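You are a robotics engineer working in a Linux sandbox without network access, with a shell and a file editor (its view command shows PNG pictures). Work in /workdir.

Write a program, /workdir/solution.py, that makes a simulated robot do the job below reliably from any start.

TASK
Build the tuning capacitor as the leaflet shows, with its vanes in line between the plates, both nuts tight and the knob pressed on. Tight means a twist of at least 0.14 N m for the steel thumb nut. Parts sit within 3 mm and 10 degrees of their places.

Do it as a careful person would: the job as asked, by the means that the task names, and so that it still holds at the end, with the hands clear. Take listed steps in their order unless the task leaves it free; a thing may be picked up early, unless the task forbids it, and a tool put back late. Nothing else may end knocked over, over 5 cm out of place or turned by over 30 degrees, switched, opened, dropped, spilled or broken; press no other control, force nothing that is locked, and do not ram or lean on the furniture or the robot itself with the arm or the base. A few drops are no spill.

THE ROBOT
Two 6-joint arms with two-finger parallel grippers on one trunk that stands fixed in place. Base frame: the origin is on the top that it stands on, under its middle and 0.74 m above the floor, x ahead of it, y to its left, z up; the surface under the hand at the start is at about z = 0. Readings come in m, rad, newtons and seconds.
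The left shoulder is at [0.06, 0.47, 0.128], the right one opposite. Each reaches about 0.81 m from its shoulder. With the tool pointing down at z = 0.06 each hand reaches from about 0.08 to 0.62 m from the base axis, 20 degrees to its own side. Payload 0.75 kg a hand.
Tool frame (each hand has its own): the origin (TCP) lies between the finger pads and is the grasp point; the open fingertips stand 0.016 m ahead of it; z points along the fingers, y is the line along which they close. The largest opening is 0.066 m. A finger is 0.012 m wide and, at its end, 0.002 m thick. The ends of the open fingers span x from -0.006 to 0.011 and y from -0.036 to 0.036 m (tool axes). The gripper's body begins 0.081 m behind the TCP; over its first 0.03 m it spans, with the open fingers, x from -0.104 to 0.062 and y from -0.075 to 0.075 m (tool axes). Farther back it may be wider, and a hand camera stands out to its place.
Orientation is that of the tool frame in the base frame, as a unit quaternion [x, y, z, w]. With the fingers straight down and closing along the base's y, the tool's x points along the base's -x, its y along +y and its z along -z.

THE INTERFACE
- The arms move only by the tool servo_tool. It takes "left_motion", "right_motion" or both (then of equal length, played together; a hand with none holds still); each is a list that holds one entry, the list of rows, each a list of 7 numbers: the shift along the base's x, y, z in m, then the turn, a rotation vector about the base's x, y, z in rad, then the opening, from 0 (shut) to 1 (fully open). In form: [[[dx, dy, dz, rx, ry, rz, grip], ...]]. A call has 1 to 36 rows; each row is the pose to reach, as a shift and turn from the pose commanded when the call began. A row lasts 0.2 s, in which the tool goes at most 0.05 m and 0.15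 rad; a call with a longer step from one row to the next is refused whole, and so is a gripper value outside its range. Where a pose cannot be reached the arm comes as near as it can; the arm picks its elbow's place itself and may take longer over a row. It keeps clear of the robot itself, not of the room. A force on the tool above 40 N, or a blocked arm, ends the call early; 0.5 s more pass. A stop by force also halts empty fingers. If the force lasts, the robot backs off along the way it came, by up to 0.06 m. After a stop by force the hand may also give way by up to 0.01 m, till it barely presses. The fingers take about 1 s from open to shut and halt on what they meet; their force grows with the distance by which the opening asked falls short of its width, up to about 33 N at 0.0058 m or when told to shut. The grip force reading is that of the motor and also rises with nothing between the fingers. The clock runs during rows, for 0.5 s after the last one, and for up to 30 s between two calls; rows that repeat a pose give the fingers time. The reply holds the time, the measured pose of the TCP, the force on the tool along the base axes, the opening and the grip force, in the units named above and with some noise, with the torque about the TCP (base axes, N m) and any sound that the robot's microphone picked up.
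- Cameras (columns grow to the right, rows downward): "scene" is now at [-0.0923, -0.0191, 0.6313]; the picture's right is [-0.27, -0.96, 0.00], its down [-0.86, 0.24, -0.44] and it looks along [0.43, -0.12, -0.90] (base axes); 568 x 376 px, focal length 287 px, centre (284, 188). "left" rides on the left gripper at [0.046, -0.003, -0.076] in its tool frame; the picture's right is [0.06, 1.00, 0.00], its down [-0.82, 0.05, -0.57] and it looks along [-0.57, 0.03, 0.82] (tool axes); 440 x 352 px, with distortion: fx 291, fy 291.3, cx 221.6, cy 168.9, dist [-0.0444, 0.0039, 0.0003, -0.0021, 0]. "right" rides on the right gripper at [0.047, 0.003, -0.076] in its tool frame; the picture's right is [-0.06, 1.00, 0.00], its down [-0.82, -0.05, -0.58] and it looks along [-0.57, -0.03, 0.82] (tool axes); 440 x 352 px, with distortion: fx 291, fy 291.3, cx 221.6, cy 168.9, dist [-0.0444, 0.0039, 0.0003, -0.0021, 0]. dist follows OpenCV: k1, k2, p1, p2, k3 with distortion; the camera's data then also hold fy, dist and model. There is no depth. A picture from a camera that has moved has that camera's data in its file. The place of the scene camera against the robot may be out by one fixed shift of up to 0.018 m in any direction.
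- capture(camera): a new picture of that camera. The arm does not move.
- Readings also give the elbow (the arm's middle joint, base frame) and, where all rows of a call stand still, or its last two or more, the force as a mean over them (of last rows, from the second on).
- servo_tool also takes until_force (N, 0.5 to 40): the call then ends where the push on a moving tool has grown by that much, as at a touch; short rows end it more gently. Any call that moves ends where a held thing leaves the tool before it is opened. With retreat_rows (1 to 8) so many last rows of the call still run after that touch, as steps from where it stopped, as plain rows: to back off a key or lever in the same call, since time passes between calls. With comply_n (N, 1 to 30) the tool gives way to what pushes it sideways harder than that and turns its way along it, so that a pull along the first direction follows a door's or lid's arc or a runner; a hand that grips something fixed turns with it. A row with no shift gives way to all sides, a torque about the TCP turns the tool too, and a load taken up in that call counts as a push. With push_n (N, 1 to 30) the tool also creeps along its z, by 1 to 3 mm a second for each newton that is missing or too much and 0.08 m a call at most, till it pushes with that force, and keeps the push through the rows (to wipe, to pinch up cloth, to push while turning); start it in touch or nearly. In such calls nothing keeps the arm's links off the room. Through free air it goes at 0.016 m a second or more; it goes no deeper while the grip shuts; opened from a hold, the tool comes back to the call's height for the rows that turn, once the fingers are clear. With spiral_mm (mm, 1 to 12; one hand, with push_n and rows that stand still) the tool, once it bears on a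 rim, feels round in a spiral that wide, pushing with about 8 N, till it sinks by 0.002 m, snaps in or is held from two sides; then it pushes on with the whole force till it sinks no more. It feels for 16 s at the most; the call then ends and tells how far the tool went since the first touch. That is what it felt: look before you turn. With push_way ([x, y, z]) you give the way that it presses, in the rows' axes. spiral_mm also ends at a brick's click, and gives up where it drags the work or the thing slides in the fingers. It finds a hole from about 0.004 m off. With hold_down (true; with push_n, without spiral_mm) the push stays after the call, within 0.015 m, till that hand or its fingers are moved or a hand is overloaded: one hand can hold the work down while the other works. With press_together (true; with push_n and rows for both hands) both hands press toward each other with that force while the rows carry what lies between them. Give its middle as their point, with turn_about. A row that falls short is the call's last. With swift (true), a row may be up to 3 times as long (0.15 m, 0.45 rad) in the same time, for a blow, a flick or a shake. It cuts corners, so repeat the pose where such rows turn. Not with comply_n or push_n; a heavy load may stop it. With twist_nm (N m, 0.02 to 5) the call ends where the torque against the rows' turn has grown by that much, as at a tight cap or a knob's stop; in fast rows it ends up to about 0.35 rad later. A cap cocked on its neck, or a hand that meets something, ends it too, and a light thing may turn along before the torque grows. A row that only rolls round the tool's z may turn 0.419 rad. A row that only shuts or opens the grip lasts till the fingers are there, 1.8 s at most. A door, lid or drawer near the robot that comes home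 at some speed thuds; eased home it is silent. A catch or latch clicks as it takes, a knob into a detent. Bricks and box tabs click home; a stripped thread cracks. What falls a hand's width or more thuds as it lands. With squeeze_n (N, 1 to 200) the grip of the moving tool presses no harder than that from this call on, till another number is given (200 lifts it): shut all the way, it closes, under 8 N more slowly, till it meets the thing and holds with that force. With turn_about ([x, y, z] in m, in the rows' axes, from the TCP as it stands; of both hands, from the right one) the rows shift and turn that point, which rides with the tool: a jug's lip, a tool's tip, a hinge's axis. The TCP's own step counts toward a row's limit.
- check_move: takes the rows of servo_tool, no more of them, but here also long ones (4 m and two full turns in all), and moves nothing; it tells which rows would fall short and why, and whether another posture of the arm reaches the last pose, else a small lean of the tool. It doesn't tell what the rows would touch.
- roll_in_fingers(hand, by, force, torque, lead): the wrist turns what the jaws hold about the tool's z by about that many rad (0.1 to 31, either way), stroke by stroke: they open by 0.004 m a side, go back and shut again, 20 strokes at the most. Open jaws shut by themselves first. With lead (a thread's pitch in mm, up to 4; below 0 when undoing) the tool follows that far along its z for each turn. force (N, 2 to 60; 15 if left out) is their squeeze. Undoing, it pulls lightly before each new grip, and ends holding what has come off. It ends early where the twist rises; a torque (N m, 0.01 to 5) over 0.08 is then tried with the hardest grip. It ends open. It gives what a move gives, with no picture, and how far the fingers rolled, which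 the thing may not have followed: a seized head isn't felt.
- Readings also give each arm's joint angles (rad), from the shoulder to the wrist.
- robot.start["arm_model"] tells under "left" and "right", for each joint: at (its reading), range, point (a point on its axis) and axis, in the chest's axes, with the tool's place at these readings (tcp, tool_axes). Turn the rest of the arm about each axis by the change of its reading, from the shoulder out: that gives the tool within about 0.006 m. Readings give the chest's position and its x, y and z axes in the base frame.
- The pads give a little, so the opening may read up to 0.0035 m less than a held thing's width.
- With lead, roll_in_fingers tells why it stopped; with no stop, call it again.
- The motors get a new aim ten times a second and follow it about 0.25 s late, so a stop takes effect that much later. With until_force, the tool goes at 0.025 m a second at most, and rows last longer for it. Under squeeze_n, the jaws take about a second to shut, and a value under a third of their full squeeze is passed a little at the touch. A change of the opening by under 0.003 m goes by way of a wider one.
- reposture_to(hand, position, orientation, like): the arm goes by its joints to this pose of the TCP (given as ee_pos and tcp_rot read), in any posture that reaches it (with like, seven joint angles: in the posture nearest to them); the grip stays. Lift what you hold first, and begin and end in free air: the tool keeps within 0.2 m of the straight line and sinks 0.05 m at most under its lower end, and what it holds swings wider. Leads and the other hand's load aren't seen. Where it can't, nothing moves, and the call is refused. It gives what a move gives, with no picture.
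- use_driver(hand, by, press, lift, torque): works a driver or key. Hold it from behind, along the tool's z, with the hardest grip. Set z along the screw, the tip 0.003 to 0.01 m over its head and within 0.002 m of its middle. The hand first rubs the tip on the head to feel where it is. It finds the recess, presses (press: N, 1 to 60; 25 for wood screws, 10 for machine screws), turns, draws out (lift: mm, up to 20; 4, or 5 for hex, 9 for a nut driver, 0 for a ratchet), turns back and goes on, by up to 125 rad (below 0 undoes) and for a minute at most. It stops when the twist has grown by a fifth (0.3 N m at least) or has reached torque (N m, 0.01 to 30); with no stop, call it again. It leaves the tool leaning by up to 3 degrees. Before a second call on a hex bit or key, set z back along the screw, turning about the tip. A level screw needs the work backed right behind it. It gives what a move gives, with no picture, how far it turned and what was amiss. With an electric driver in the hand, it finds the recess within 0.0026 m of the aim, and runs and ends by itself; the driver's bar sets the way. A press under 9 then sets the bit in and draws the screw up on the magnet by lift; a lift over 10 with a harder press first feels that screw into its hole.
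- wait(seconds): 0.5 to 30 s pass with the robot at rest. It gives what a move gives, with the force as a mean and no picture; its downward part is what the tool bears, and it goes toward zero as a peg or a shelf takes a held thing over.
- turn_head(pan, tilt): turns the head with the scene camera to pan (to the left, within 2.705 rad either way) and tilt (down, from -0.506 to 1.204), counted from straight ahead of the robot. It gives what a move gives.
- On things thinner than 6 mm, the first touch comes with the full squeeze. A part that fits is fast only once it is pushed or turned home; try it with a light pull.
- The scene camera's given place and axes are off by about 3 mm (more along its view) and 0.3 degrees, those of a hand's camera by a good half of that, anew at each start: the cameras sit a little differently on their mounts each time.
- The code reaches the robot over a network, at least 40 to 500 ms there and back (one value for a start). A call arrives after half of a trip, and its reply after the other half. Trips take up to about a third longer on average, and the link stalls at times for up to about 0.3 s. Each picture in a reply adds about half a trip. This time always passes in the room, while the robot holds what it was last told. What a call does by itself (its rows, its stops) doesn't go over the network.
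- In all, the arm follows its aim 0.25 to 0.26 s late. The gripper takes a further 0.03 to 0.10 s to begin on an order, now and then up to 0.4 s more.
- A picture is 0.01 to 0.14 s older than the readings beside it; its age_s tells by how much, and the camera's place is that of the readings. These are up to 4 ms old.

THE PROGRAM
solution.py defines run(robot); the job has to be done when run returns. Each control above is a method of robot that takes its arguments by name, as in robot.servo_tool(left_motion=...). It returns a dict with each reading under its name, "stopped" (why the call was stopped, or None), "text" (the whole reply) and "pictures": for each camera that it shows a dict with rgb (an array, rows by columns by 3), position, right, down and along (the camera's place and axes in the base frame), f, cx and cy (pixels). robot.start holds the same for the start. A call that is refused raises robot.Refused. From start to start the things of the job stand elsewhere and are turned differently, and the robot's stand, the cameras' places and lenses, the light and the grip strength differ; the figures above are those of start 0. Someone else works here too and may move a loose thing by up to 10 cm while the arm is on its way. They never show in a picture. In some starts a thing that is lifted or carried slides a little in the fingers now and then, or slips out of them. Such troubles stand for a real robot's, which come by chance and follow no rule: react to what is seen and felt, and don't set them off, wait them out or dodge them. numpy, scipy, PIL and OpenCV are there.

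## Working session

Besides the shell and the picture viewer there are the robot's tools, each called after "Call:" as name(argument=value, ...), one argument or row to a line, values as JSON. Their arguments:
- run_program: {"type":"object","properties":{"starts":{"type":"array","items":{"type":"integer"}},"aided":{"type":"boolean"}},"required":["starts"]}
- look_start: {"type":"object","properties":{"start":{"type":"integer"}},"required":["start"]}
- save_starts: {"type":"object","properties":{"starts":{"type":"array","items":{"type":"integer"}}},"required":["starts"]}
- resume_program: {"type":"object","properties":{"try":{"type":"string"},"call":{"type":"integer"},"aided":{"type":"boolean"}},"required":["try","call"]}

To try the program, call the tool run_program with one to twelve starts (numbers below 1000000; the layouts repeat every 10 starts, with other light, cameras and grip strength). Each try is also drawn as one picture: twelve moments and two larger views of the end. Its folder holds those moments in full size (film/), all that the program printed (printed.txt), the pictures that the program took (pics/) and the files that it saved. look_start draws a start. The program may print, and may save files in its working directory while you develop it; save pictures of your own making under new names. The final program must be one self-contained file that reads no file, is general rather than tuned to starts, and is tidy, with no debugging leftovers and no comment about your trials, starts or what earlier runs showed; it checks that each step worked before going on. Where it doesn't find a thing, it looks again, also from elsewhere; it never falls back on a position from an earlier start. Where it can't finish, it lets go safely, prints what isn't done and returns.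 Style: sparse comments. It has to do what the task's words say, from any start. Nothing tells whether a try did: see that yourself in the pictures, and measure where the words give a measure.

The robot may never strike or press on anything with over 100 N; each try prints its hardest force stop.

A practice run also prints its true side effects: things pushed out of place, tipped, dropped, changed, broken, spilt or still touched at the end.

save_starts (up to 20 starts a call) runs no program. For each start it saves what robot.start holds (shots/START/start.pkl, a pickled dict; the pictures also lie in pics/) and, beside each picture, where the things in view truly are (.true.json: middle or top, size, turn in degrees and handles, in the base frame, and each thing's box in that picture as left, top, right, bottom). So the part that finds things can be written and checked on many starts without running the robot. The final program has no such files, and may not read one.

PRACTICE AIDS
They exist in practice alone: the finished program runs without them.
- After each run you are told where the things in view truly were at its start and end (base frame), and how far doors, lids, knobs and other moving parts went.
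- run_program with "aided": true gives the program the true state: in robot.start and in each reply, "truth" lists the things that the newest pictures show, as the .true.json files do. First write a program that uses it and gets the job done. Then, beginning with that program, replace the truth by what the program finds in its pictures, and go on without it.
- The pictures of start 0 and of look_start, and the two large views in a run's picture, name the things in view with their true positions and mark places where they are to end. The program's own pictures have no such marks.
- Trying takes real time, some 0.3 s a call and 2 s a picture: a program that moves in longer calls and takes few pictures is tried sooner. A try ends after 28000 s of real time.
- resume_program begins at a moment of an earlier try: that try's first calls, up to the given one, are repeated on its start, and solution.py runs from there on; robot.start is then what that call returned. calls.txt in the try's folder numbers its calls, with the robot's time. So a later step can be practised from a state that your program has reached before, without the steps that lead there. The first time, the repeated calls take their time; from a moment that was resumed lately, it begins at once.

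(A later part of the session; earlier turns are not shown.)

```bash
cd /workdir && cat src/60_skills.py dev/hooks.py dev/full.py
```

```text
# ---------------------------------------------------------------- taking parts up and setting them down

def lean_of(tool):
    """How far the fingers point toward where the camera looks."""
    return np.arctan2(-tool[2, 0], -tool[2, 2])


class Handler(Bench):
    """Chooses grips, picks parts up and watches them in the fingers."""
    STEADY = spread(0.3, 0.15, 0.3, 0.6)
    SLIDING = spread((3, 0.3), 4, (1, 8), 1)

    def opening(self, kind):
        return min(FULL_OPEN, kind.width + (9 if kind.radius < 0.03 else 12) * MM)

    def hand_cost(self, arm, tool, width, room):
        """How awkward a pose of the hand is; None where it cannot be taken."""
        clearance = room.clearance(tool, width)
        if clearance < 0.8 * MM:
            return None
        joints = [arm.joints(T) for T in (tool, self.lifted(arm, shift(z=0.02) @ tool))]
        if any(q is None for q in joints):
            return None
        corners = act(tool, hand_shape(round(width / MM))[0])
        overhang = max(0.0, self.beyond_board(corners[corners[:, 2] < 0.2]).max(initial=0))
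        overhang *= 1 + 4 * abs(lean_of(tool))
        stretched = sum(max(0.0, 0.8 - min(q[k] for q in joints)) for k in (2, 4))
        twisted = max(0.0, abs(joints[0][5]) - 2.2)
        return 0.5 * max(0.0, 5 - clearance / MM) + overhang / 0.03 + 5 * stretched + 3 * twisted

    def put_poses(self, arm, seat, in_tool, room):
        """Ways to hold a part over its seat: rows of cost, the seat's pose and the height of letting go."""
        options = []
        for T in seat.turns():
            for rise in (1 * MM, 4 * MM, 7 * MM):
                tool = self.foot @ shift(z=rise) @ T @ inv(in_tool)
                key = (arm.side, *(tool[:3] * 400).round().ravel())
                if key not in room.known:
                    room.known[key] = self.hand_cost(arm, tool, seat.kind.width + 6 * MM, room)
                if room.known[key] is not None:
                    askew = abs(wrap(yaw_of(inv(self.foot) @ tool @ DOWN)))
                    options.append((room.known[key] + 0.8 * askew + rise / 0.005, T, max(seat.stop, T[2, 3] + rise)))
        return sorted(options, key=lambda option: option[0])

    def clutter(self, view, item, tool):
        """How much the picture shows of other things where the fingertips would land."""
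        half = self.opening(item.kind) / 2
        pad = [(x * MM, side * (half + y * MM), 0.0165) for x in range(-5, 11) for y in range(-2, 6) for side in (1, -1)]
        uv = view.project(act(tool, pad))
        own = cv2.convexHull(np.float32(view.project(act(item.T, item.kind.standing.corners()))))
        uv = uv[view.sees(uv) & [cv2.pointPolygonTest(own, tuple(p), True) < -2.5 for p in uv.tolist()]]
        u, v = np.rint(uv).astype(int).T + 80
        return 8 * np.max([m[v, u] for m in view.edge_maps()], 0).clip(0.25).sum() / len(pad) - 2 * len(uv) / len(pad)

    def grips(self, item, arms, room, view=None):
        """Rows of cost, arm and grip (in the part's axes) for all the ways to take hold of a part."""
        for arm in arms:
            for grip in item.kind.grips:
                tips = act(item.T @ grip, hand_shape(round(item.kind.width / MM))[0])
                ground = self.grounds(item.T[:2, 3], 0.03)[0]
                grip = shift(z=np.clip(ground + 1.2 * MM - tips[:, 2].min(), 0, 5 * MM)) @ grip
                cost = self.hand_cost(arm, item.T @ grip, self.opening(item.kind), room)
                if cost is not None:
                    cost += 0.3 * abs(arm.joints(item.T @ grip)[5] - (arm.q[5] if view else 0))
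                    if view is not None and item.kind.radius < 0.03:
                        cost += 3 * self.clutter(view, item, item.T @ grip)
                    yield cost + (arm.side == 'left'), arm, grip

    def best(self, item, options):
        for _, arm, grip in sorted(options, key=lambda option: option[0])[:12]:
            if self.possible(arm, item.T @ grip):
                return arm, grip
        return None

    def plan(self, item, seat, arms, view=None):
        """The best arm and grip for taking a part straight to its seat, or None."""
        if item.kind is not seat.kind:
            return None
        room, options = self.room(item), []
        for cost, arm, grip in self.grips(item, arms, room, view):
            puts = self.put_poses(arm, seat, inv(grip), room)
            if puts:
                options.append((cost + puts[0][0], arm, grip))
        return self.best(item, options)

    def put_lean(self, item, grip):
        """The lean at which a part taken with this grip is set down, and what it then lacks of standing upright."""
        lean = lean_of(grip)
        if item.kind is item.kind.upright:
            return lean, 0.0
        put = 0.0 if abs(lean) < 0.1 else -35 * DEG if lean > 0 else 50 * DEG
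        return put, np.pi / 2 - abs(lean - put)

    def plan_relay(self, item, arms, view=None):
        """The best arm and grip for setting a part down elsewhere, upright if that can be."""
        return self.best(item, [(cost + 6 * self.put_lean(item, grip)[1], arm, grip)
                                for cost, arm, grip in self.grips(item, arms, self.room(item), view)])

    def clear_height(self, poses, width, room):
        """The least rise at which the hand can pass through these poses."""
        between = [pose(A[:3, :3], A[:3, 3] + t * (B - A)[:3, 3])
                   for A, B in zip(poses, poses[1:]) for t in np.linspace(0, 1, 5)]
        rise = 0.0
        while min(room.clearance(shift(z=rise) @ T, width) for T in between) < 7 * MM:
            rise += 8 * MM
        return rise

    def refine(self, view, item, doubt):
        item.cov = item.cov + spread(doubt, 0.8 * doubt, 0.1, 0.1)
        found = search(view, item.kind.standing, inv(view.T) @ item.T, item.cov, 6)
        if found.score > 0.45:
            item.T, item.cov = view.T @ found.T, found.cov
        return found.score > 0.45

    def approach(self, arm, item, grip):
        """Looks at a part from above and returns it as seen from there, with the picture."""
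        tool = item.T @ grip
        tool = self.lifted(arm, pointing_down(*tool[:3, 3], yaw_of(tool @ DOWN)))
        goals = (T for T in (tool @ shift(back) for back in (0.04, 0.02, 0.0)) if self.possible(arm, T))
        self.travel(arm, next(goals, tool), grip=FULL_OPEN)
        view = arm.look()
        self.items.remove(item)
        seen = self.sighted(view, item.kind.upright, item.T[:2, 3], 0.035)
        if not seen:
            return None, view
        found = min(seen, key=lambda found: apart(found.T, item.T) / 0.05 - found.score)
        self.items = [other for other in self.items if apart(other.T, found.T) > 8 * MM] + [found]
        return found, view

    def grasp(self, arm, item, grip):
        """Measures the part from near by, closes the fingers on it and lifts it."""
        kind, tips = item.kind, [TIPS[:3, 3]]
        lowest = act(grip, hand_shape(66)[0])[:, 2].min()
        above = shift(z=kind.height + 0.012 - lowest) @ grip
        near = above @ shift(-0.022 if kind.radius < 0.03 else 0.015)
        if not self.possible(arm, item.T @ near):
            near = above
        rise = shift(z=self.clear_height([item.T @ near, item.T @ above], FULL_OPEN, self.room(item)))
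        self.travel(arm, rise @ item.T @ near)
        if not self.refine(arm.look(), item, 0.25 + 2 * abs(lean_of(grip))):
            return False
        self.go(arm, rise @ item.T @ above)
        if not self.refine(arm.look(), item, 0.25):
            return False
        tool = item.T @ grip
        over = shift(z=0.03 if kind is SHAFT else kind.height + 0.004 - lowest) @ tool
        self.go(arm, over, grip=self.opening(kind), rest=2)
        arm.settle(over, tips, 1.0 * MM)
        self.go(arm, tool, speed=0.08)
        if arm.tool()[2, 3] - tool[2, 3] > 4.5 * MM:
            return False
        arm.settle(tool, tips, 1.2 * MM, 3)
        if kind.height - lowest < 2.5 * MM:
            self.go(arm, shift(z=-3 * MM) @ tool, speed=0.03, contact=True)
        if not self.close_on(arm, item, grip):
            return False
        self.items.remove(item)
        if kind is SHAFT:
            self.fixtures.append((HOLDER, item.T))
            self.go(arm, shift(z=0.035) @ arm.tool(), speed=0.08)
        self.go(arm, self.lifted(arm, arm.tool()))
        return True

    def close_on(self, arm, item, grip):
        arm.jaws(0, squeeze_n=200)
        if abs(arm.width + 1.5 * MM - item.kind.width) > 3.5 * MM:
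            return False
        arm.held = Item(item.kind, inv(arm.tool()) @ item.T, None)
        arm.held.T[1, 3] = inv(grip)[1, 3]
        arm.held.origin = item.T
        self.regard(arm, spread(0.8, 0.25, 0.5, 2 if item.kind.period else 0.1))
        return True

    def regard(self, arm, cov=None):
        """Looks how the part lies in the fingers; returns the picture with that part masked."""
        view, held = arm.look(), arm.held
        prior = arm.hand @ held.T
        found = search(view, held.kind.model, prior, self.STEADY if cov is None else cov, 2)
        if found.score < 0.85 * held.score or found.cost > 15:
            pads = inv(held.T) @ TIPS @ shift(z=-4 * MM)
            sliding = adjoint(pads) @ self.SLIDING @ adjoint(pads).T + self.STEADY
            trials = [pads @ pitch(angle * DEG) @ inv(pads) for angle in (0, -5, 5, -12, 12, -20, 20)]
            again = search(view, held.kind.model, prior, sliding, 30, trials, 3)
            if again.score > found.score + 0.05:
                found = again
        held.T, held.score = inv(arm.hand) @ found.T, found.score
        view.hide_solids(held.kind.model.at(view.T @ found.T), 3)
        held.view = view
        return view

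    def let_go(self, arm, width):
        arm.jaws(width)
        arm.held = None
        self.go(arm, self.lifted(arm, arm.tool()))

    def set_down(self, arm, tool):
        held = arm.held
        self.travel(arm, shift(z=0.025) @ tool)
        self.go(arm, shift(z=0.006) @ tool, speed=0.08)
        arm.settle(shift(z=0.006) @ tool, [TIPS[:3, 3]], 1.5 * MM, 3)
        self.go(arm, tool, speed=0.03, contact=True)
        self.let_go(arm, self.opening(held.kind))

    def relay(self, arm, item, grip, seat):
        """Sets the held part down on the board where it can be taken for its seat."""
        room, lean, held = self.room(), self.put_lean(item, grip)[0], arm.held
        for place in self.bare_places(item)[:200:4]:
            options = []
            for yaw in np.arange(24) * 15 * DEG:
                tool = pointing_down(0, 0, 0, yaw, lean)
                low = np.vstack([act(tool @ held.T, held.kind.model.corners()), act(tool, hand_shape(66)[0]) - [0, 0, MM]])
                middle = act(tool @ held.T, held.kind.model.corners().mean(0))
                tool = shift(*(place - [middle[0], middle[1], low[:, 2].min()])) @ tool
                cost = self.hand_cost(arm, tool, self.opening(held.kind), room)
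                if cost is not None:
                    options.append((cost + 0.3 * np.abs(arm.joints(tool) - arm.q).sum(), tool))
            if not options:
                continue
            tool = min(options, key=lambda option: option[0])[1]
            T = tool @ held.T
            T = shift(*(T[:2, 3] if held.kind is seat.kind else place[:2]), place[2]) @ spin(yaw_of(T))
            moved = Item(seat.kind, T, spread(4, 1, 0.2, 0.1), 1.0)
            if self.possible(arm, tool) and self.plan(moved, seat, self.arms):
                self.set_down(arm, tool)
                self.items.append(moved)
                return
        raise Trouble(f'there is no room to set the {seat.kind.name} down')

    def choose(self, seat):
        """A part for this seat, with the arm and the grip that suit it."""
        def doubt(item):
            return -round(item.score, 1) + (self.beyond_board(item.T[:2, 3])[0] > 0) - np.sign(seat.T[1, 3]) * item.T[1, 3]
        items = sorted((item for item in self.items if item.kind.upright is seat.kind), key=doubt)
        for planner in (lambda item: self.plan(item, seat, self.arms), lambda item: self.plan_relay(item, self.arms)):
            for item in items:
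                choice = planner(item)
                if choice:
                    return (item, *choice)
        return None

    def pick(self, seat):
        """Takes up a part for this seat; returns the arm that holds it."""
        searches, last = 0, self.foot[:2, 3]
        for _ in range(12):
            chosen = self.choose(seat)
            if chosen is None:
                searches += 1
                if searches < 3:
                    self.survey(anywhere=searches > 1)
                elif searches < 5:
                    self.comb(seat.kind, last)
                continue
            item, arm, grip = chosen
            last = item.T[:2, 3]
            item, view = self.approach(arm, item, grip)
            if item is None:
                continue
            direct = self.plan(item, seat, [arm], view) or self.plan(item, seat, self.arms)
            choice = direct or self.plan_relay(item, [arm], view) or self.plan_relay(item, self.arms)
            if choice and self.grasp(choice[0], item, choice[1]):
                if direct:
                    return choice[0]
                self.relay(choice[0], item, choice[1], seat)
            else:
                self.items.remove(item)
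                self.let_go(choice[0] if choice else arm, self.opening(seat.kind))
        raise Trouble(f'no {seat.kind.name} could be picked up')
import pickle, time, sys, traceback
DEV = dict(views=[], moves=[], T0=time.time(), calls=0, t=0, marks=[])
np.set_printoptions(precision=2, suppress=True, linewidth=200)
def say(*a): print('[%d %ds]' % (DEV['calls'], DEV['t']), *a)
def _wrap_robot(robot):
    class W:
        Refused = robot.Refused
        start = robot.start
        def __getattr__(self, name):
            f = getattr(robot, name)
            def g(**kw):
                DEV['calls'] += 1
                r = f(**kw)
                DEV['t'] = r.get('t', DEV.get('t'))
                if name not in ('capture', 'check_move'): DEV.setdefault('raw', []).append(dict(call=DEV['calls'], name=name, kw=kw, tag=DEV.get('tag'), r={k: v for k, v in r.items() if k not in ('pictures', 'text', 'truth')}))
                extra = [l for l in r['text'].split('\n') if any(w in l for w in ('sound', 'heard', 'click', 'thud', 'crack'))]
                if r.get('stopped') or extra: say('!!', name, r.get('stopped'), extra)
                if name == 'check_move' and ('short' in r['text'] or not DEV.get('cm')): DEV['cm'] = 1; say('check', r['text'][:110])
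                if name == 'roll_in_fingers' or 'push_n' in kw or 'twist_nm' in kw: say(name, [l for l in r['text'].split('\n') if not l.startswith(('left_', 'right_', 'chest', 'head', 't:'))])
                if name == 'capture' and kw['camera'] == 'scene': _keep(View(r['pictures']['scene']), None)
                return r
            return g
    return W()
def _keep(v, arm):
    v.rec = dict(png=cv2.imencode('.png', v.rgb)[1], f=v.f, c=v.c, dist=v.dist, T=v.T, call=DEV['calls'], tag=DEV.get('tag'), fits=[], side='scene', hand=None, id=len(DEV['views']))
    if arm: v.rec.update(q=v.q, side=arm.side, width=v.width, hand=arm.hand, balance=arm.balance)
    DEV['views'].append(v.rec)
def _hook(cls, name):
    def deco(g):
        f = getattr(cls, name)
        setattr(cls, name, lambda self, *a, **k: g(f, self, *a, **k))
    return deco
def _mark(view, label, model, T, score):
    if hasattr(view, 'rec'):
        E = shown_edges(model, T); uv, _, ok = across(view, T, E)
        view.rec['fits'].append(dict(label=label, T=T, score=score, uv=np.float32(uv[ok])))
@_hook(Arm, 'look')
def _(f, self):
    v = f(self); _keep(v, self); DEV['view'] = v
    return v
@_hook(Arm, 'follow')
def _(f, self, path, *a, **kw):
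    q0, aim0 = self.q, self.aim
    r = f(self, path, *a, **kw)
    F = np.array(self.reply[self.side + '_wrist_force'])
    if len(path):
        miss = gap(self.tool(path[-1]), self.tool())
        DEV['moves'].append(dict(side=self.side, q0=q0, aim0=aim0, path=np.array(path), q=self.q, aim=self.aim, miss=miss, F=F, call=DEV['calls'], tag=DEV.get('tag'), kw=kw))
        if kw.get('contact') or np.abs(miss[:3]).max() > .005: say('   move z %.1f miss' % (self.tool()[2, 3] * 1e3), miss * 1e3, 'F', F)
    else: say('   jaws %.1f' % (self.width * 1e3), 'force', self.reply[self.side + '_gripper_force'])
    return r
@_hook(Arm, 'settle')
def _(f, self, goal, points, *a, **k):
    n = DEV['calls']; f(self, goal, points, *a, **k)
    say('   settle n=%d miss %.2f dz %.1f' % (DEV['calls'] - n, self.miss(goal, points) * 1e3, (self.tool()[2, 3] - goal[2, 3]) * 1e3))
_search = search
def search(*a, **k):
    DEV['found'] = _search(*a, **k); return DEV['found']
@_hook(Calibration, 'update')
def _(f, self, view, model, *a, **k):
    before = inv(view.arm.camera(view.q)) @ self.foot
    r = f(self, view, model, *a, **k); F = DEV['found']; _mark(view, 'foot', model, F.T, F.score)
    say('  cal v%d' % view.rec['id'], r, '%.2f n%d cost %.1f' % (F.score, F.count, F.cost), 'top moved', (act(inv(before) @ F.T, [0.011, 0, .115]) - [0.011, 0, .115]) * 1e3)
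    return r
@_hook(Handler, 'refine')
def _(f, self, view, item, *a):
    T0 = item.T; r = f(self, view, item, *a); F = DEV['found']; _mark(view, item.kind.name, item.kind.standing, F.T, F.score)
    say('  refine v%d' % view.rec['id'], '%.2f n%d' % (F.score, F.count), item.T[:3, 3] * 1e3, 'by', log6(inv(T0) @ item.T) * 1e3)
    return r
@_hook(Handler, 'approach')
def _(f, self, arm, item, grip):
    r, view = f(self, arm, item, grip)
    if r: _mark(view, r.kind.name, r.kind.standing, inv(view.T) @ r.T, r.score)
    say('  approach v%d' % view.rec['id'], arm.side, item.T[:3, 3] * 1e3, r and (r.kind.name, round(r.score, 2), r.T[:3, 3] * 1e3, round(yaw_of(r.T) / DEG)))
    return r, view
@_hook(Handler, 'regard')
def _(f, self, arm, *a, **k):
    T0 = arm.held.T; view = f(self, arm, *a, **k); h = arm.held
    if h:
        free = view.free; view.free = np.ones_like(free); _mark(view, 'held', h.kind.model, arm.hand @ h.T, h.score); view.free = free
        say('  held v%d %.2f w%.1f' % (view.rec['id'], h.score, arm.width * 1e3), 'at', h.T[:3, 3] * 1e3, 'by', gap(T0, h.T) * 1e3, 'in foot', (inv(self.foot) @ arm.tool() @ h.T)[:3, 3] * 1e3)
    return view
@_hook(Bench, 'survey')
def _(f, self, *a, **k):
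    f(self, *a, **k); say('survey', *['%s(%d,%d,%.2f)' % (i.kind.name, *i.T[:2, 3] * 1e3, i.score) for i in self.items])
_fit = fit
def fit(*a, **k):
    r = _fit(*a, **k); DEV.setdefault('fits', []).append((r, a[1])); del DEV['fits'][:-60]; return r
@_hook(Builder, 'find_on_rods')
def _(f, self, v, seat, place, *a, **k):
    DEV['fits'] = []; r = f(self, v, seat, place, *a, **k)
    F, model = max([x for x in DEV['fits'] if x[1].solids[0][0] is seat.kind.model.solids[0][0]], key=lambda x: x[0].score * x[0].count / (x[0].count + 10) - 0.002 * x[0].cost)
    _mark(v, 'held', model, F.T, F.score)
    say('  INSPECT v%d %.2f n%d' % (v.rec['id'], F.score, F.count), None if r is None else log6(inv(place) @ r) * 1e3)
    return r
@_hook(Builder, 'hover')
def _(f, self, arm, seat):
    r = f(self, arm, seat); say('  hover', arm.side, 'end %.1f' % (r[1] * 1e3), 'yaw', round(yaw_of(arm.tool() @ DOWN) / DEG), 'q', arm.q); return r
@_hook(Handler, 'relay')
def _(f, self, arm, item, grip, seat):
    say('  RELAY', arm.side, item.kind.name, 'lean', round(lean_of(grip) / DEG)); f(self, arm, item, grip, seat); say('  relayed to', self.items[-1].T[:3, 3] * 1e3)
@_hook(Arm, 'roll')
def _(f, self, angle, *a, **k):
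    r = f(self, angle, *a, **k); say('   roll %.2f -> q6 %.3f aim %.3f' % (angle, self.q[5], self.aim[5]), 'M', np.array(self.reply[self.side + '_torque']), 'F', np.array(self.reply[self.side + '_wrist_force']), 'w %.1f' % (self.width * 1e3), self.tool()[:3, 3] * 1e3); return r
_KINDS = {k.name: k for k in Bench.KINDS + list(LYING.values())}
def checkpoint(h, **extra):
    it = lambda i: i and (i.kind.name, i.T, i.cov, i.score, getattr(i, 'origin', None))
    arms = [dict({k: v for k, v in a.__dict__.items() if k not in ('robot', 'reply', 'held', 'chain')}, chain=a.chain.__dict__, held=it(a.held)) for a in h.arms]
    st = dict(arms=arms, foot=h.foot, P=h.calibration.P, board=h.board, items=[it(i) for i in h.items], built=[it(i) for i in h.built], fixtures=[T for _, T in h.fixtures], todo=len(h.todo), plan=dict(png=cv2.imencode('.png', h.plan_view.rgb)[1], f=h.plan_view.f, c=h.plan_view.c, dist=h.plan_view.dist), planT=h.plan_view.T, extra=extra)
    DEV.setdefault('states', {})[DEV['calls']] = pickle.dumps(st); say('CHECKPOINT', DEV['calls'])
def restore(robot, blob):
    st = pickle.loads(blob); h = Builder.__new__(Builder); h.robot = robot; h.arms = []
    def it(r):
        if not r: return None
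        i = Item(_KINDS[r[0]], r[1], r[2], r[3]); i.origin = r[4]; return i
    for d in st['arms']:
        a = Arm.__new__(Arm); a.__dict__.update(d); a.robot = robot; a.chain = Chain.__new__(Chain); a.chain.__dict__.update(d['chain']); a.held = it(d['held']); h.arms.append(a)
    h.calibration = Calibration(h.arms, st['foot']); h.calibration.P = st['P']; h.board = st['board']
    h.items = [it(r) for r in st['items']]; h.built = [it(r) for r in st['built']]; h.fixtures = [(HOLDER, T) for T in st['fixtures']]; h.todo = seats()[20 - st['todo']:]
    d, T = st['plan'], st['planT']
    h.plan_view = View(dict(rgb=cv2.imdecode(d['png'], 1), f=d['f'][0], fy=d['f'][1], cx=d['c'][0] + .5, cy=d['c'][1] + .5, dist=d['dist'], right=T[:3, 0], down=T[:3, 1], along=T[:3, 2], position=T[:3, 3]))
    for a in h.arms: a.read(robot.start) if a.side + '_joint angles' in robot.start else None
    return h, st['extra']
@_hook(Builder, 'install')
def _(f, self, seat):
    DEV['tag'] = seat.kind.name; say('STEP', 20 - len(self.todo), seat.kind.name); checkpoint(self); f(self, seat); dump()
@_hook(Builder, 'screw')
def _(f, self, arm, seat, place):
    checkpoint(self, side=self.arms.index(arm), place=place); return f(self, arm, seat, place)
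def dump(**extra):
    DEV.update(extra)
    pickle.dump({k: v for k, v in DEV.items() if k not in ('view', 'found', 'fits')}, open('log.pkl', 'wb'))
def run(robot):
    robot = _wrap_robot(robot)
    try:
        h = Builder(robot); h.prepare(); h.build()
    except Exception: traceback.print_exc(file=sys.stdout)
    finally: dump(); print('real', time.time() - DEV['T0'], 'cpu', time.process_time()); print('-' * 1500)
```

Call:
run_program(
  starts=[0,1,2,3,4,5,6,7,8,9],
)

```text
start 0: the program ran to its end; ended at 1572 s after 1111 calls; force stops 0; side effects: none; picture: runs/011_start0/film.png
truly, at the start (base frame, m): square shaft middle [0.329, -0.192, 0.068], turned -90.0 degrees; fixed plate middle [0.099, 0.144, 0.02], turned -90.0 degrees; brass sleeve middle [0.373, -0.145, 0.016], turned 88.0 degrees; brass sleeve middle [0.197, -0.206, 0.016], turned 6.0 degrees; fixed plate middle [0.179, 0.144, 0.02], turned -90.0 degrees; brass sleeve middle [0.238, 0.047, 0.016], turned -110.0 degrees; brass sleeve middle [0.04, -0.229, 0.007], turned -177.0 degrees; fixed plate middle [0.259, 0.144, 0.02], turned -90.0 degrees; brass sleeve middle [0.291, 0.027, 0.016], turned 149.0 degrees; brass sleeve middle [0.131, -0.217, 0.016], turned -119.0 degrees; fixed plate middle [0.339, 0.144, 0.02], turned -90.0 degrees; brass sleeve middle [0.23, -0.394, 0.007], turned -46.0 degrees; brass sleeve middle [-0.002, -0.282, 0.007], turned -113.0 degrees; copper vane middle [0.109, -0.302, 0.017], turned -90.0 degrees; copper vane middle [0.197, -0.302, 0.017], turned -90.0 degrees; copper vane middle [0.285, -0.302, 0.017], turned -90.0 degrees
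truly, at the end (base frame, m): square shaft middle [0.174, -0.064, 0.074], turned 176.0 degrees; fixed plate middle [0.209, -0.064, 0.04], turned -90.0 degrees; brass sleeve middle [0.203, -0.12, 0.064], turned -83.0 degrees; fixed plate middle [0.208, -0.064, 0.056], turned -90.0 degrees; fixed plate middle [0.209, -0.064, 0.088], turned -90.0 degrees; brass sleeve middle [0.202, -0.12, 0.048], turned 114.0 degrees; fixed plate middle [0.208, -0.064, 0.072], turned -90.0 degrees; copper vane middle [0.192, -0.065, 0.054], turned -94.0 degrees; copper vane middle [0.193, -0.065, 0.07], turned -94.0 degrees; copper vane middle [0.193, -0.065, 0.086], turned -94.0 degrees; white end plate middle [0.193, -0.064, 0.106], turned -89.0 degrees; steel thumb nut middle [0.202, -0.12, 0.116], turned 59.0 degrees; steel thumb nut middle [0.202, -0.008, 0.119], turned 140.0 degrees; tuning knob middle [0.175, -0.064, 0.127], turned -66.0 degrees; orange t-shirt middle [0.278, 0.398, 0.051], its own corners (two of the hem, then the upper outer ends) [[0.279, 0.484, 0.001], [0.25, 0.446, 0.002], [0.187, 0.32, 0.001], [0.207, 0.464, 0.001]], the middle of its top edge [0.241, 0.344, 0.077], 11% lying open; green t-shirt middle [0.329, -0.518, 0.042], its own corners (two of the hem, then the upper outer ends) [[0.293, -0.397, 0.002], [0.195, -0.551, 0.011], [0.266, -0.576, 0.011], [0.343, -0.464, 0.001]], the middle of its top edge [0.277, -0.623, 0.008], 12% lying open

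[1099 1548s]   held v252 0.84 w33.2 at [ 2.28 -0.   20.62] by [ 0.02  0.03 -0.04 -0.44 -0.28 -0.  ] in foot [-16.54   0.31 110.52]
[1100 1551s]    move z 137.3 miss [ 0.45  0.33  1.98  7.   -2.28 -0.06] F [ 2.7  6.3 12.4]
[1101 1553s] !! servo_tool None ['heard: snap']
[1101 1553s]    move z 136.5 miss [ 0.94  0.03  4.13  7.73 -2.25 -1.59] F [ 0.7  0.5 10.5]
[1102 1555s]    move z 136.3 miss [ 0.92 -0.12  6.97  9.91 -2.95 -1.67] F [ 2.6  5.3 16.1]
[1103 1558s]    move z 135.9 miss [ 1.17 -0.04  9.51 14.88 -6.38 -0.96] F [ 2.8  2.5 22.6]
[1104 1558s]   held v253 0.84 w32.4 at [ 2.09  0.09 20.44] by [-0.19  0.09 -0.19  2.31 -0.47  0.03] in foot [-15.96   0.42 106.01]
[1105 1559s]    move z 136.2 miss [ 1.12  0.26  0.07 -0.56 -3.27 -1.82] F [ -2.5 -15.3  -5.9]
[1106 1561s]    jaws 42.0 force 0.0
[1110 1566s]   cal v254 True 0.74 n126 cost 1.0 top moved [-0.11  0.1  -0.02]
[1110 1566s]   INSPECT v254 0.80 n80 [ 0.53 -0.08  0.04 -1.78  6.24 -0.  ]
real 2611.730296611786 cpu 144.844995297
----------------------------------------------------------------------------------------------------------------------------------------------------------------------------------------------------------------------------------------------------------------------------------------------------------------------------------------------------------------------------------------------------------------------------------------------------------------------------------------------------------------------------------------------------------------------------------------------------------------------------------------------------------------------------------------------------------------------------------------------------------------------------------------------------------------------------------------------------------------------------------------------------------------------------------------------------------------------------------------------------------------------------------------------------------------------------------------------------------------------------------------------------------------------------------------------------------------------------------------------------------------------------------------------------------------------------------------------------------------------------------------------------------------------------------------------------------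--------------------------------------------------------------------------------------------------

start 1: the program ran to its end; ended at 1802 s after 1124 calls; force stops 0; side effects: none; picture: runs/011_start1/film.png
truly, at the start (base frame, m): square shaft middle [0.329, -0.192, 0.068], turned -90.0 degrees; fixed plate middle [0.099, 0.144, 0.02], turned -90.0 degrees; brass sleeve middle [0.305, -0.232, 0.016], turned -112.0 degrees; brass sleeve middle [0.244, -0.384, 0.007], turned 177.0 degrees; fixed plate middle [0.179, 0.144, 0.02], turned -90.0 degrees; brass sleeve middle [0.039, -0.293, 0.007], turned 155.0 degrees; brass sleeve middle [0.103, -0.233, 0.016], turned 119.0 degrees; fixed plate middle [0.259, 0.144, 0.02], turned -90.0 degrees; brass sleeve middle [0.121, -0.196, 0.016], turned -170.0 degrees; brass sleeve middle [0.07, -0.19, 0.016], turned -59.0 degrees; fixed plate middle [0.339, 0.144, 0.02], turned -90.0 degrees; brass sleeve middle [0.394, -0.326, 0.006], turned -83.0 degrees; brass sleeve middle [0.36, -0.163, 0.016], turned 39.0 degrees; copper vane middle [0.109, -0.302, 0.017], turned -90.0 degrees; copper vane middle [0.197, -0.302, 0.017], turned -90.0 degrees; copper vane middle [0.285, -0.302, 0.017], turned -90.0 degrees
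truly, at the end (base frame, m): square shaft middle [0.175, -0.065, 0.074], turned 175.0 degrees; fixed plate middle [0.208, -0.066, 0.04], turned -91.0 degrees; brass sleeve middle [0.201, -0.122, 0.048], turned 67.0 degrees; fixed plate middle [0.208, -0.066, 0.056], turned -91.0 degrees; brass sleeve middle [0.201, -0.121, 0.064], turned 111.0 degrees; fixed plate middle [0.208, -0.066, 0.072], turned -91.0 degrees; fixed plate middle [0.209, -0.066, 0.088], turned -91.0 degrees; brass sleeve middle [0.203, -0.01, 0.096], turned 22.0 degrees; brass sleeve middle [0.201, -0.121, 0.096], turned -138.0 degrees; copper vane middle [0.192, -0.066, 0.055], turned -95.0 degrees; copper vane middle [0.193, -0.066, 0.07], turned -95.0 degrees; copper vane middle [0.193, -0.066, 0.086], turned -95.0 degrees; white end plate middle [0.192, -0.065, 0.106], turned -91.0 degrees; steel thumb nut middle [0.203, -0.01, 0.116], turned 9.0 degrees; steel thumb nut middle [0.201, -0.122, 0.116], turned -103.0 degrees; tuning knob middle [0.175, -0.065, 0.127], turned -65.0 degrees
   0.  ] in foot [-15.56   0.06 110.69]
[1112 1777s]    move z 136.9 miss [ 1.33  0.21  2.07  4.22 -3.86 -1.62] F [ 3.3  5.1 11.3]
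[1113 1779s] !! servo_tool None ['heard: snap']
[1113 1779s]    move z 135.8 miss [ 1.4  -0.02  3.96  6.57 -4.72  0.09] F [ 1.9  4.8 16.2]
[1114 1781s]    move z 135.6 miss [ 1.41 -0.12  6.73 15.52 -7.53 -0.1 ] F [ 2.9  6.6 19.1]
[1115 1784s]    move z 135.0 miss [ 1.22 -0.16  9.12 19.69 -7.   -1.05] F [ 1.4 -1.3 15.9]
[1116 1787s]    move z 134.9 miss [ 1.16 -0.39 12.01 21.71 -7.64 -1.08] F [ 2.9  3.9 23.4]
[1117 1787s]   held v260 0.92 w32.6 at [ 2.67 -0.16 19.17] by [ 0.62 -0.13 -1.35 20.93  0.96  0.25] in foot [-15.92  -0.06 106.51]
[1118 1789s]    move z 134.8 miss [ 0.8  -0.29 -0.17 -1.19 -3.87 -2.25] F [ -3.2 -11.6  -5. ]
[1119 1791s]    jaws 42.4 force 0.1
[1123 1796s]   cal v261 True 0.62 n126 cost 1.1 top moved [ 0.01 -0.14  0.01]
[1123 1796s]   INSPECT v261 0.85 n80 [ 0.42 -0.34  0.13 -1.1   5.54 -0.  ]
real 3108.4867663383484 cpu 150.563471183
------------------------------------------------------------------------------------------------------------------------------------------------------------------------------------------------------------------------------------------------------------------------------------------------------------------------------------------------------------------------------------------------------------------------------------------------------------------------------------------------------------------------------------------------------------------------------------------------------------------------------------------------------------------------------------------------------------------------------------------------------------------------------------------------------------------------------------------------------------------------------------------------------------------------------------------------------------------------------------------------------------------------------------------------------------------------------------------------------------------------------------------------------------------------------------------------------------------------------------------------------------------------------------------------------------------------------------------------------------------------------------------------------------------------------------------------------------------------------------------------------------------------------------------------------------

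start 2: the program ran to its end; ended at 1477 s after 1121 calls; force stops 0; side effects: none; picture: runs/011_start2/film.png
truly, at the start (base frame, m): square shaft middle [0.329, -0.192, 0.068], turned -90.0 degrees; fixed plate middle [0.099, 0.144, 0.02], turned -90.0 degrees; fixed plate middle [0.179, 0.144, 0.02], turned -90.0 degrees; fixed plate middle [0.259, 0.144, 0.02], turned -90.0 degrees; fixed plate middle [0.339, 0.144, 0.02], turned -90.0 degrees; brass sleeve middle [0.351, -0.331, 0.016], turned 120.0 degrees; copper vane middle [0.109, -0.302, 0.017], turned -90.0 degrees; copper vane middle [0.197, -0.302, 0.017], turned -90.0 degrees; copper vane middle [0.285, -0.302, 0.017], turned -90.0 degrees; white end plate middle [0.322, -0.064, 0.022], turned -90.0 degrees; steel thumb nut middle [0.095, 0.006, 0.016], turned -90.0 degrees; steel thumb nut middle [0.09, -0.042, 0.016], turned -60.0 degrees; tuning knob middle [0.095, -0.119, 0.021], turned -90.0 degrees; green t-shirt middle [0.329, -0.518, 0.042], its own corners (two of the hem, then the upper outer ends) [[0.293, -0.397, 0.002], [0.195, -0.551, 0.011], [0.266, -0.576, 0.011], [0.343, -0.464, 0.001]], the middle of its top edge [0.277, -0.623, 0.008], 12% lying open; orange t-shirt middle [0.278, 0.398, 0.051], its own corners (two of the hem, then the upper outer ends) [[0.279, 0.484, 0.001], [0.25, 0.446, 0.002], [0.187, 0.32, 0.001], [0.207, 0.464, 0.001]], the middle of its top edge [0.241, 0.344, 0.077], 11% lying open; folded blue t-shirt middle [0.582, 0.387, 0.029], turned -89.0 degrees
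truly, at the end (base frame, m): square shaft middle [0.175, -0.064, 0.074], turned -179.0 degrees; fixed plate middle [0.209, -0.065, 0.04], turned -90.0 degrees; fixed plate middle [0.208, -0.065, 0.056], turned -90.0 degrees; fixed plate middle [0.208, -0.065, 0.072], turned -90.0 degrees; fixed plate middle [0.209, -0.065, 0.088], turned -91.0 degrees; brass sleeve middle [0.202, -0.121, 0.048], turned -46.0 degrees; copper vane middle [0.193, -0.064, 0.07], turned -89.0 degrees; copper vane middle [0.193, -0.063, 0.086], turned -89.0 degrees; copper vane middle [0.193, -0.064, 0.054], turned -89.0 degrees; white end plate middle [0.193, -0.064, 0.106], turned -90.0 degrees; steel thumb nut middle [0.203, -0.009, 0.116], turned -131.0 degrees; steel thumb nut middle [0.202, -0.121, 0.116], turned 113.0 degrees; tuning knob middle [0.175, -0.064, 0.127], turned -65.0 degrees; orange t-shirt middle [0.278, 0.398, 0.051], its own corners (two of the hem, then the upper outer ends) [[0.279, 0.484, 0.001], [0.25, 0.446, 0.002], [0.187, 0.32, 0.001], [0.207, 0.464, 0.001]], the middle of its top edge [0.241, 0.344, 0.077], 11% lying open; green t-shirt middle [0.329, -0.518, 0.042], its own corners (two of the hem, then the upper outer ends) [[0.293, -0.397, 0.002], [0.195, -0.551, 0.011], [0.266, -0.576, 0.011], [0.343, -0.464, 0.001]], the middle of its top edge [0.277, -0.623, 0.008], 12% lying open; capacitor foot middle [0.191, -0.064, 0.067], turned -90.0 degrees
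0.4 5.2]
[1109 1455s]   held v260 0.83 w32.6 at [ 0.3   0.15 19.41] by [ 0.    0.02 -0.06 -0.8  -1.98 -0.  ] in foot [-16.84  -0.02 110.55]
[1110 1457s]    move z 136.3 miss [0.3  0.03 2.15 8.04 0.37 1.15] F [0.3 3.1 9.4]
[1111 1459s]    move z 135.9 miss [ 0.53  0.83  4.85 11.82 -0.77  1.12] F [ 2.5  3.9 13.7]
[1112 1461s] !! servo_tool None ['heard: snap']
[1112 1461s]    move z 135.1 miss [ 0.87  0.46  6.99 12.85 -3.15 -0.52] F [ 3.4  6.7 19.8]
[1113 1464s]    move z 134.9 miss [ 0.85  0.45  9.82 19.05 -5.82 -1.95] F [ 3.1  6.4 21.6]
[1114 1464s]   held v261 0.80 w32.6 at [ 0.31  0.28 19.31] by [ 0.01  0.13 -0.1   0.99 -1.45  0.01] in foot [-16.41   1.18 105.83]
[1115 1465s]    move z 135.1 miss [ 0.94  0.58  0.28  7.94 -3.5   6.33] F [ -2.8 -11.   -5.5]
[1116 1467s]    jaws 42.5 force 0.0
[1120 1472s]   cal v262 True 0.81 n125 cost 0.5 top moved [ 0.01 -0.   -0.01]
[1120 1472s]   INSPECT v262 0.89 n80 [ 0.7   0.25  0.26 -2.05 11.33 -0.  ]
real 2555.8614087104797 cpu 170.050154745
---------------------------------------------------------------------------------------------------------------------------------------------------------------------------------------------------------------------------------------------------------------------------------------------------------------------------------------------------------------------------------------------------------------------------------------------------------------------------------------------------------------------------------------------------------------------------------------------------------------------------------------------------------------------------------------------------------------------------------------------------------------------------------------------------------------------------------------------------------------------------------------------------------------------------------------------------------------------------------------------------------------------------------------------------------------------------------------------------------------------------------------------------------------------------------------------------------------------------------------------------------------------------------------------------------------------------------------------------------------------------------------------------------------------------------------------------------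---------------------------------------------------------------------------------------------------

start 3: the program ran to its end; ended at 2357 s after 1614 calls; force stops 0; side effects: none; picture: runs/011_start3/film.png
truly, at the start (base frame, m): square shaft middle [0.329, -0.192, 0.068], turned -90.0 degrees; fixed plate middle [0.099, 0.144, 0.02], turned -90.0 degrees; brass sleeve middle [0.171, 0.042, 0.016], turned -89.0 degrees; brass sleeve middle [0.237, -0.384, 0.007], turned -133.0 degrees; fixed plate middle [0.179, 0.144, 0.02], turned -90.0 degrees; brass sleeve middle [-0.031, 0.1, 0.007], turned -94.0 degrees; brass sleeve middle [0.372, -0.155, 0.016], turned 138.0 degrees; fixed plate middle [0.259, 0.144, 0.02], turned -90.0 degrees; brass sleeve middle [0.325, -0.221, 0.016], turned -3.0 degrees; brass sleeve middle [0.108, -0.211, 0.016], turned -135.0 degrees; fixed plate middle [0.339, 0.144, 0.02], turned -90.0 degrees; brass sleeve middle [0.016, -0.182, 0.007], turned -66.0 degrees; brass sleeve middle [0.378, -0.249, 0.016], turned 103.0 degrees; copper vane middle [0.109, -0.302, 0.017], turned -90.0 degrees; copper vane middle [0.197, -0.302, 0.017], turned -90.0 degrees; copper vane middle [0.285, -0.302, 0.017], turned -90.0 degrees
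truly, at the end (base frame, m): square shaft middle [0.155, -0.045, 0.074], turned 172.0 degrees; fixed plate middle [0.189, -0.05, 0.04], turned -97.0 degrees; brass sleeve middle [0.19, 0.007, 0.048], turned -166.0 degrees; fixed plate middle [0.189, -0.049, 0.056], turned -98.0 degrees; brass sleeve middle [0.189, 0.007, 0.08], turned -75.0 degrees; brass sleeve middle [0.189, 0.007, 0.064], turned 16.0 degrees; fixed plate middle [0.189, -0.049, 0.088], turned -97.0 degrees; fixed plate middle [0.189, -0.05, 0.072], turned -98.0 degrees; brass sleeve middle [0.189, 0.007, 0.096], turned -41.0 degrees; brass sleeve middle [0.175, -0.104, 0.096], turned -12.0 degrees; copper vane middle [0.173, -0.048, 0.07], turned -98.0 degrees; copper vane middle [0.173, -0.047, 0.086], turned -98.0 degrees; copper vane middle [0.173, -0.048, 0.054], turned -98.0 degrees; white end plate middle [0.173, -0.046, 0.106], turned -96.0 degrees; steel thumb nut middle [0.19, 0.007, 0.116], turned 54.0 degrees; steel thumb nut middle [0.175, -0.104, 0.122], turned -31.0 degrees
2351s]   INSPECT v401 0.16 n80 None
[1614 2356s] survey knob(107,-139,0.93)
Traceback (most recent call last):
  File "solution.py", line 1774, in run
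    h = Builder(robot); h.prepare(); h.build()
                                     ~~~~~~~^^
  File "solution.py", line 1631, in build
    self.install(self.todo[0])
    ~~~~~~~~~~~~^^^^^^^^^^^^^^
  File "solution.py", line 1667, in <lambda>
    setattr(cls, name, lambda self, *a, **k: g(f, self, *a, **k))
                                             ~^^^^^^^^^^^^^^^^^^
  File "solution.py", line 1762, in _
    DEV['tag'] = seat.kind.name; say('STEP', 20 - len(self.todo), seat.kind.name); checkpoint(self); f(self, seat); dump()
                                                                                                     ~^^^^^^^^^^^^
  File "solution.py", line 1621, in install
    raise Trouble(f'the {seat.kind.name} is not in its place')
<run_path>.Trouble: the knob is not in its place
real 3876.4673001766205 cpu 295.214456862
------------------------------------------------------------------------------------------------------------------------------------------------------------------------------------------------------------------------------------------------------------------------------------------------------------------------------------------------------------------------------------------------------------------------------------------------------------------------------------------------------------------------------------------------------------------------------------------------------------------------------------------------------------------------------------------------------------------------------------------------------------------------------------------------------------------------------------------------------------------------------------------------------------------------------------------------------------------------------------------------------------------------------------------------------------------------------------------------------------------------------------------------------------------------------------------------------------------------------------------------------------------------------------------------------------------------------------------------------------------------------------------------------------------------------------------------------------------------------------------------------------------------------------------------------------

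start 4: the program ran to its end; ended at 875 s after 486 calls; force stops 0; side effects: none; picture: runs/011_start4/film.png
truly, at the start (base frame, m): square shaft middle [0.329, -0.192, 0.068], turned -90.0 degrees; fixed plate middle [0.099, 0.144, 0.02], turned -90.0 degrees; brass sleeve middle [0.049, -0.219, 0.007], turned -91.0 degrees; fixed plate middle [0.179, 0.144, 0.02], turned -90.0 degrees; brass sleeve middle [0.341, -0.255, 0.016], turned -33.0 degrees; brass sleeve middle [0.357, -0.341, 0.016], turned 109.0 degrees; fixed plate middle [0.259, 0.144, 0.02], turned -90.0 degrees; brass sleeve middle [0.396, -0.307, 0.007], turned 150.0 degrees; brass sleeve middle [0.028, -0.304, 0.007], turned 96.0 degrees; fixed plate middle [0.339, 0.144, 0.02], turned -90.0 degrees; brass sleeve middle [-0.02, -0.124, 0.007], turned -61.0 degrees; brass sleeve middle [0.04, -0.247, 0.007], turned 174.0 degrees; copper vane middle [0.109, -0.302, 0.017], turned -90.0 degrees; copper vane middle [0.197, -0.302, 0.017], turned -90.0 degrees; copper vane middle [0.285, -0.302, 0.017], turned -90.0 degrees; white end plate middle [0.322, -0.064, 0.022], turned -90.0 degrees
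truly, at the end (base frame, m): square shaft middle [0.175, -0.064, 0.074], turned 90.0 degrees; fixed plate middle [0.131, 0.221, 0.013], turned -87.0 degrees; brass sleeve middle [0.187, -0.439, 0.007], turned -146.0 degrees; brass sleeve middle [0.049, -0.219, 0.007], turned -91.0 degrees; fixed plate middle [0.193, 0.145, 0.02], turned -116.0 degrees; brass sleeve middle [0.202, -0.12, 0.048], turned -22.0 degrees; fixed plate middle [0.259, 0.144, 0.02], turned -90.0 degrees; brass sleeve middle [0.396, -0.307, 0.007], turned 150.0 degrees; brass sleeve middle [0.028, -0.304, 0.007], turned 96.0 degrees; fixed plate middle [0.209, -0.064, 0.04], turned -90.0 degrees; brass sleeve middle [-0.02, -0.124, 0.007], turned -61.0 degrees; brass sleeve middle [0.04, -0.247, 0.007], turned 174.0 degrees; copper vane middle [0.193, -0.064, 0.054], turned -90.0 degrees; copper vane middle [0.197, -0.302, 0.017], turned -90.0 degrees; copper vane middle [0.285, -0.302, 0.017], turned -90.0 degrees; white end plate middle [0.322, -0.064, 0.022], turned -90.0 degrees
 sleeve(-24,-124,0.90) nut(86,-39,1.00) nut(102,17,1.00) nut(449,-197,0.86)
Traceback (most recent call last):
  File "solution.py", line 1774, in run
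    h = Builder(robot); h.prepare(); h.build()
                                     ~~~~~~~^^
  File "solution.py", line 1631, in build
    self.install(self.todo[0])
    ~~~~~~~~~~~~^^^^^^^^^^^^^^
  File "solution.py", line 1667, in <lambda>
    setattr(cls, name, lambda self, *a, **k: g(f, self, *a, **k))
                                             ~^^^^^^^^^^^^^^^^^^
  File "solution.py", line 1762, in _
    DEV['tag'] = seat.kind.name; say('STEP', 20 - len(self.todo), seat.kind.name); checkpoint(self); f(self, seat); dump()
                                                                                                     ~^^^^^^^^^^^^
  File "solution.py", line 1621, in install
    raise Trouble(f'the {seat.kind.name} is not in its place')
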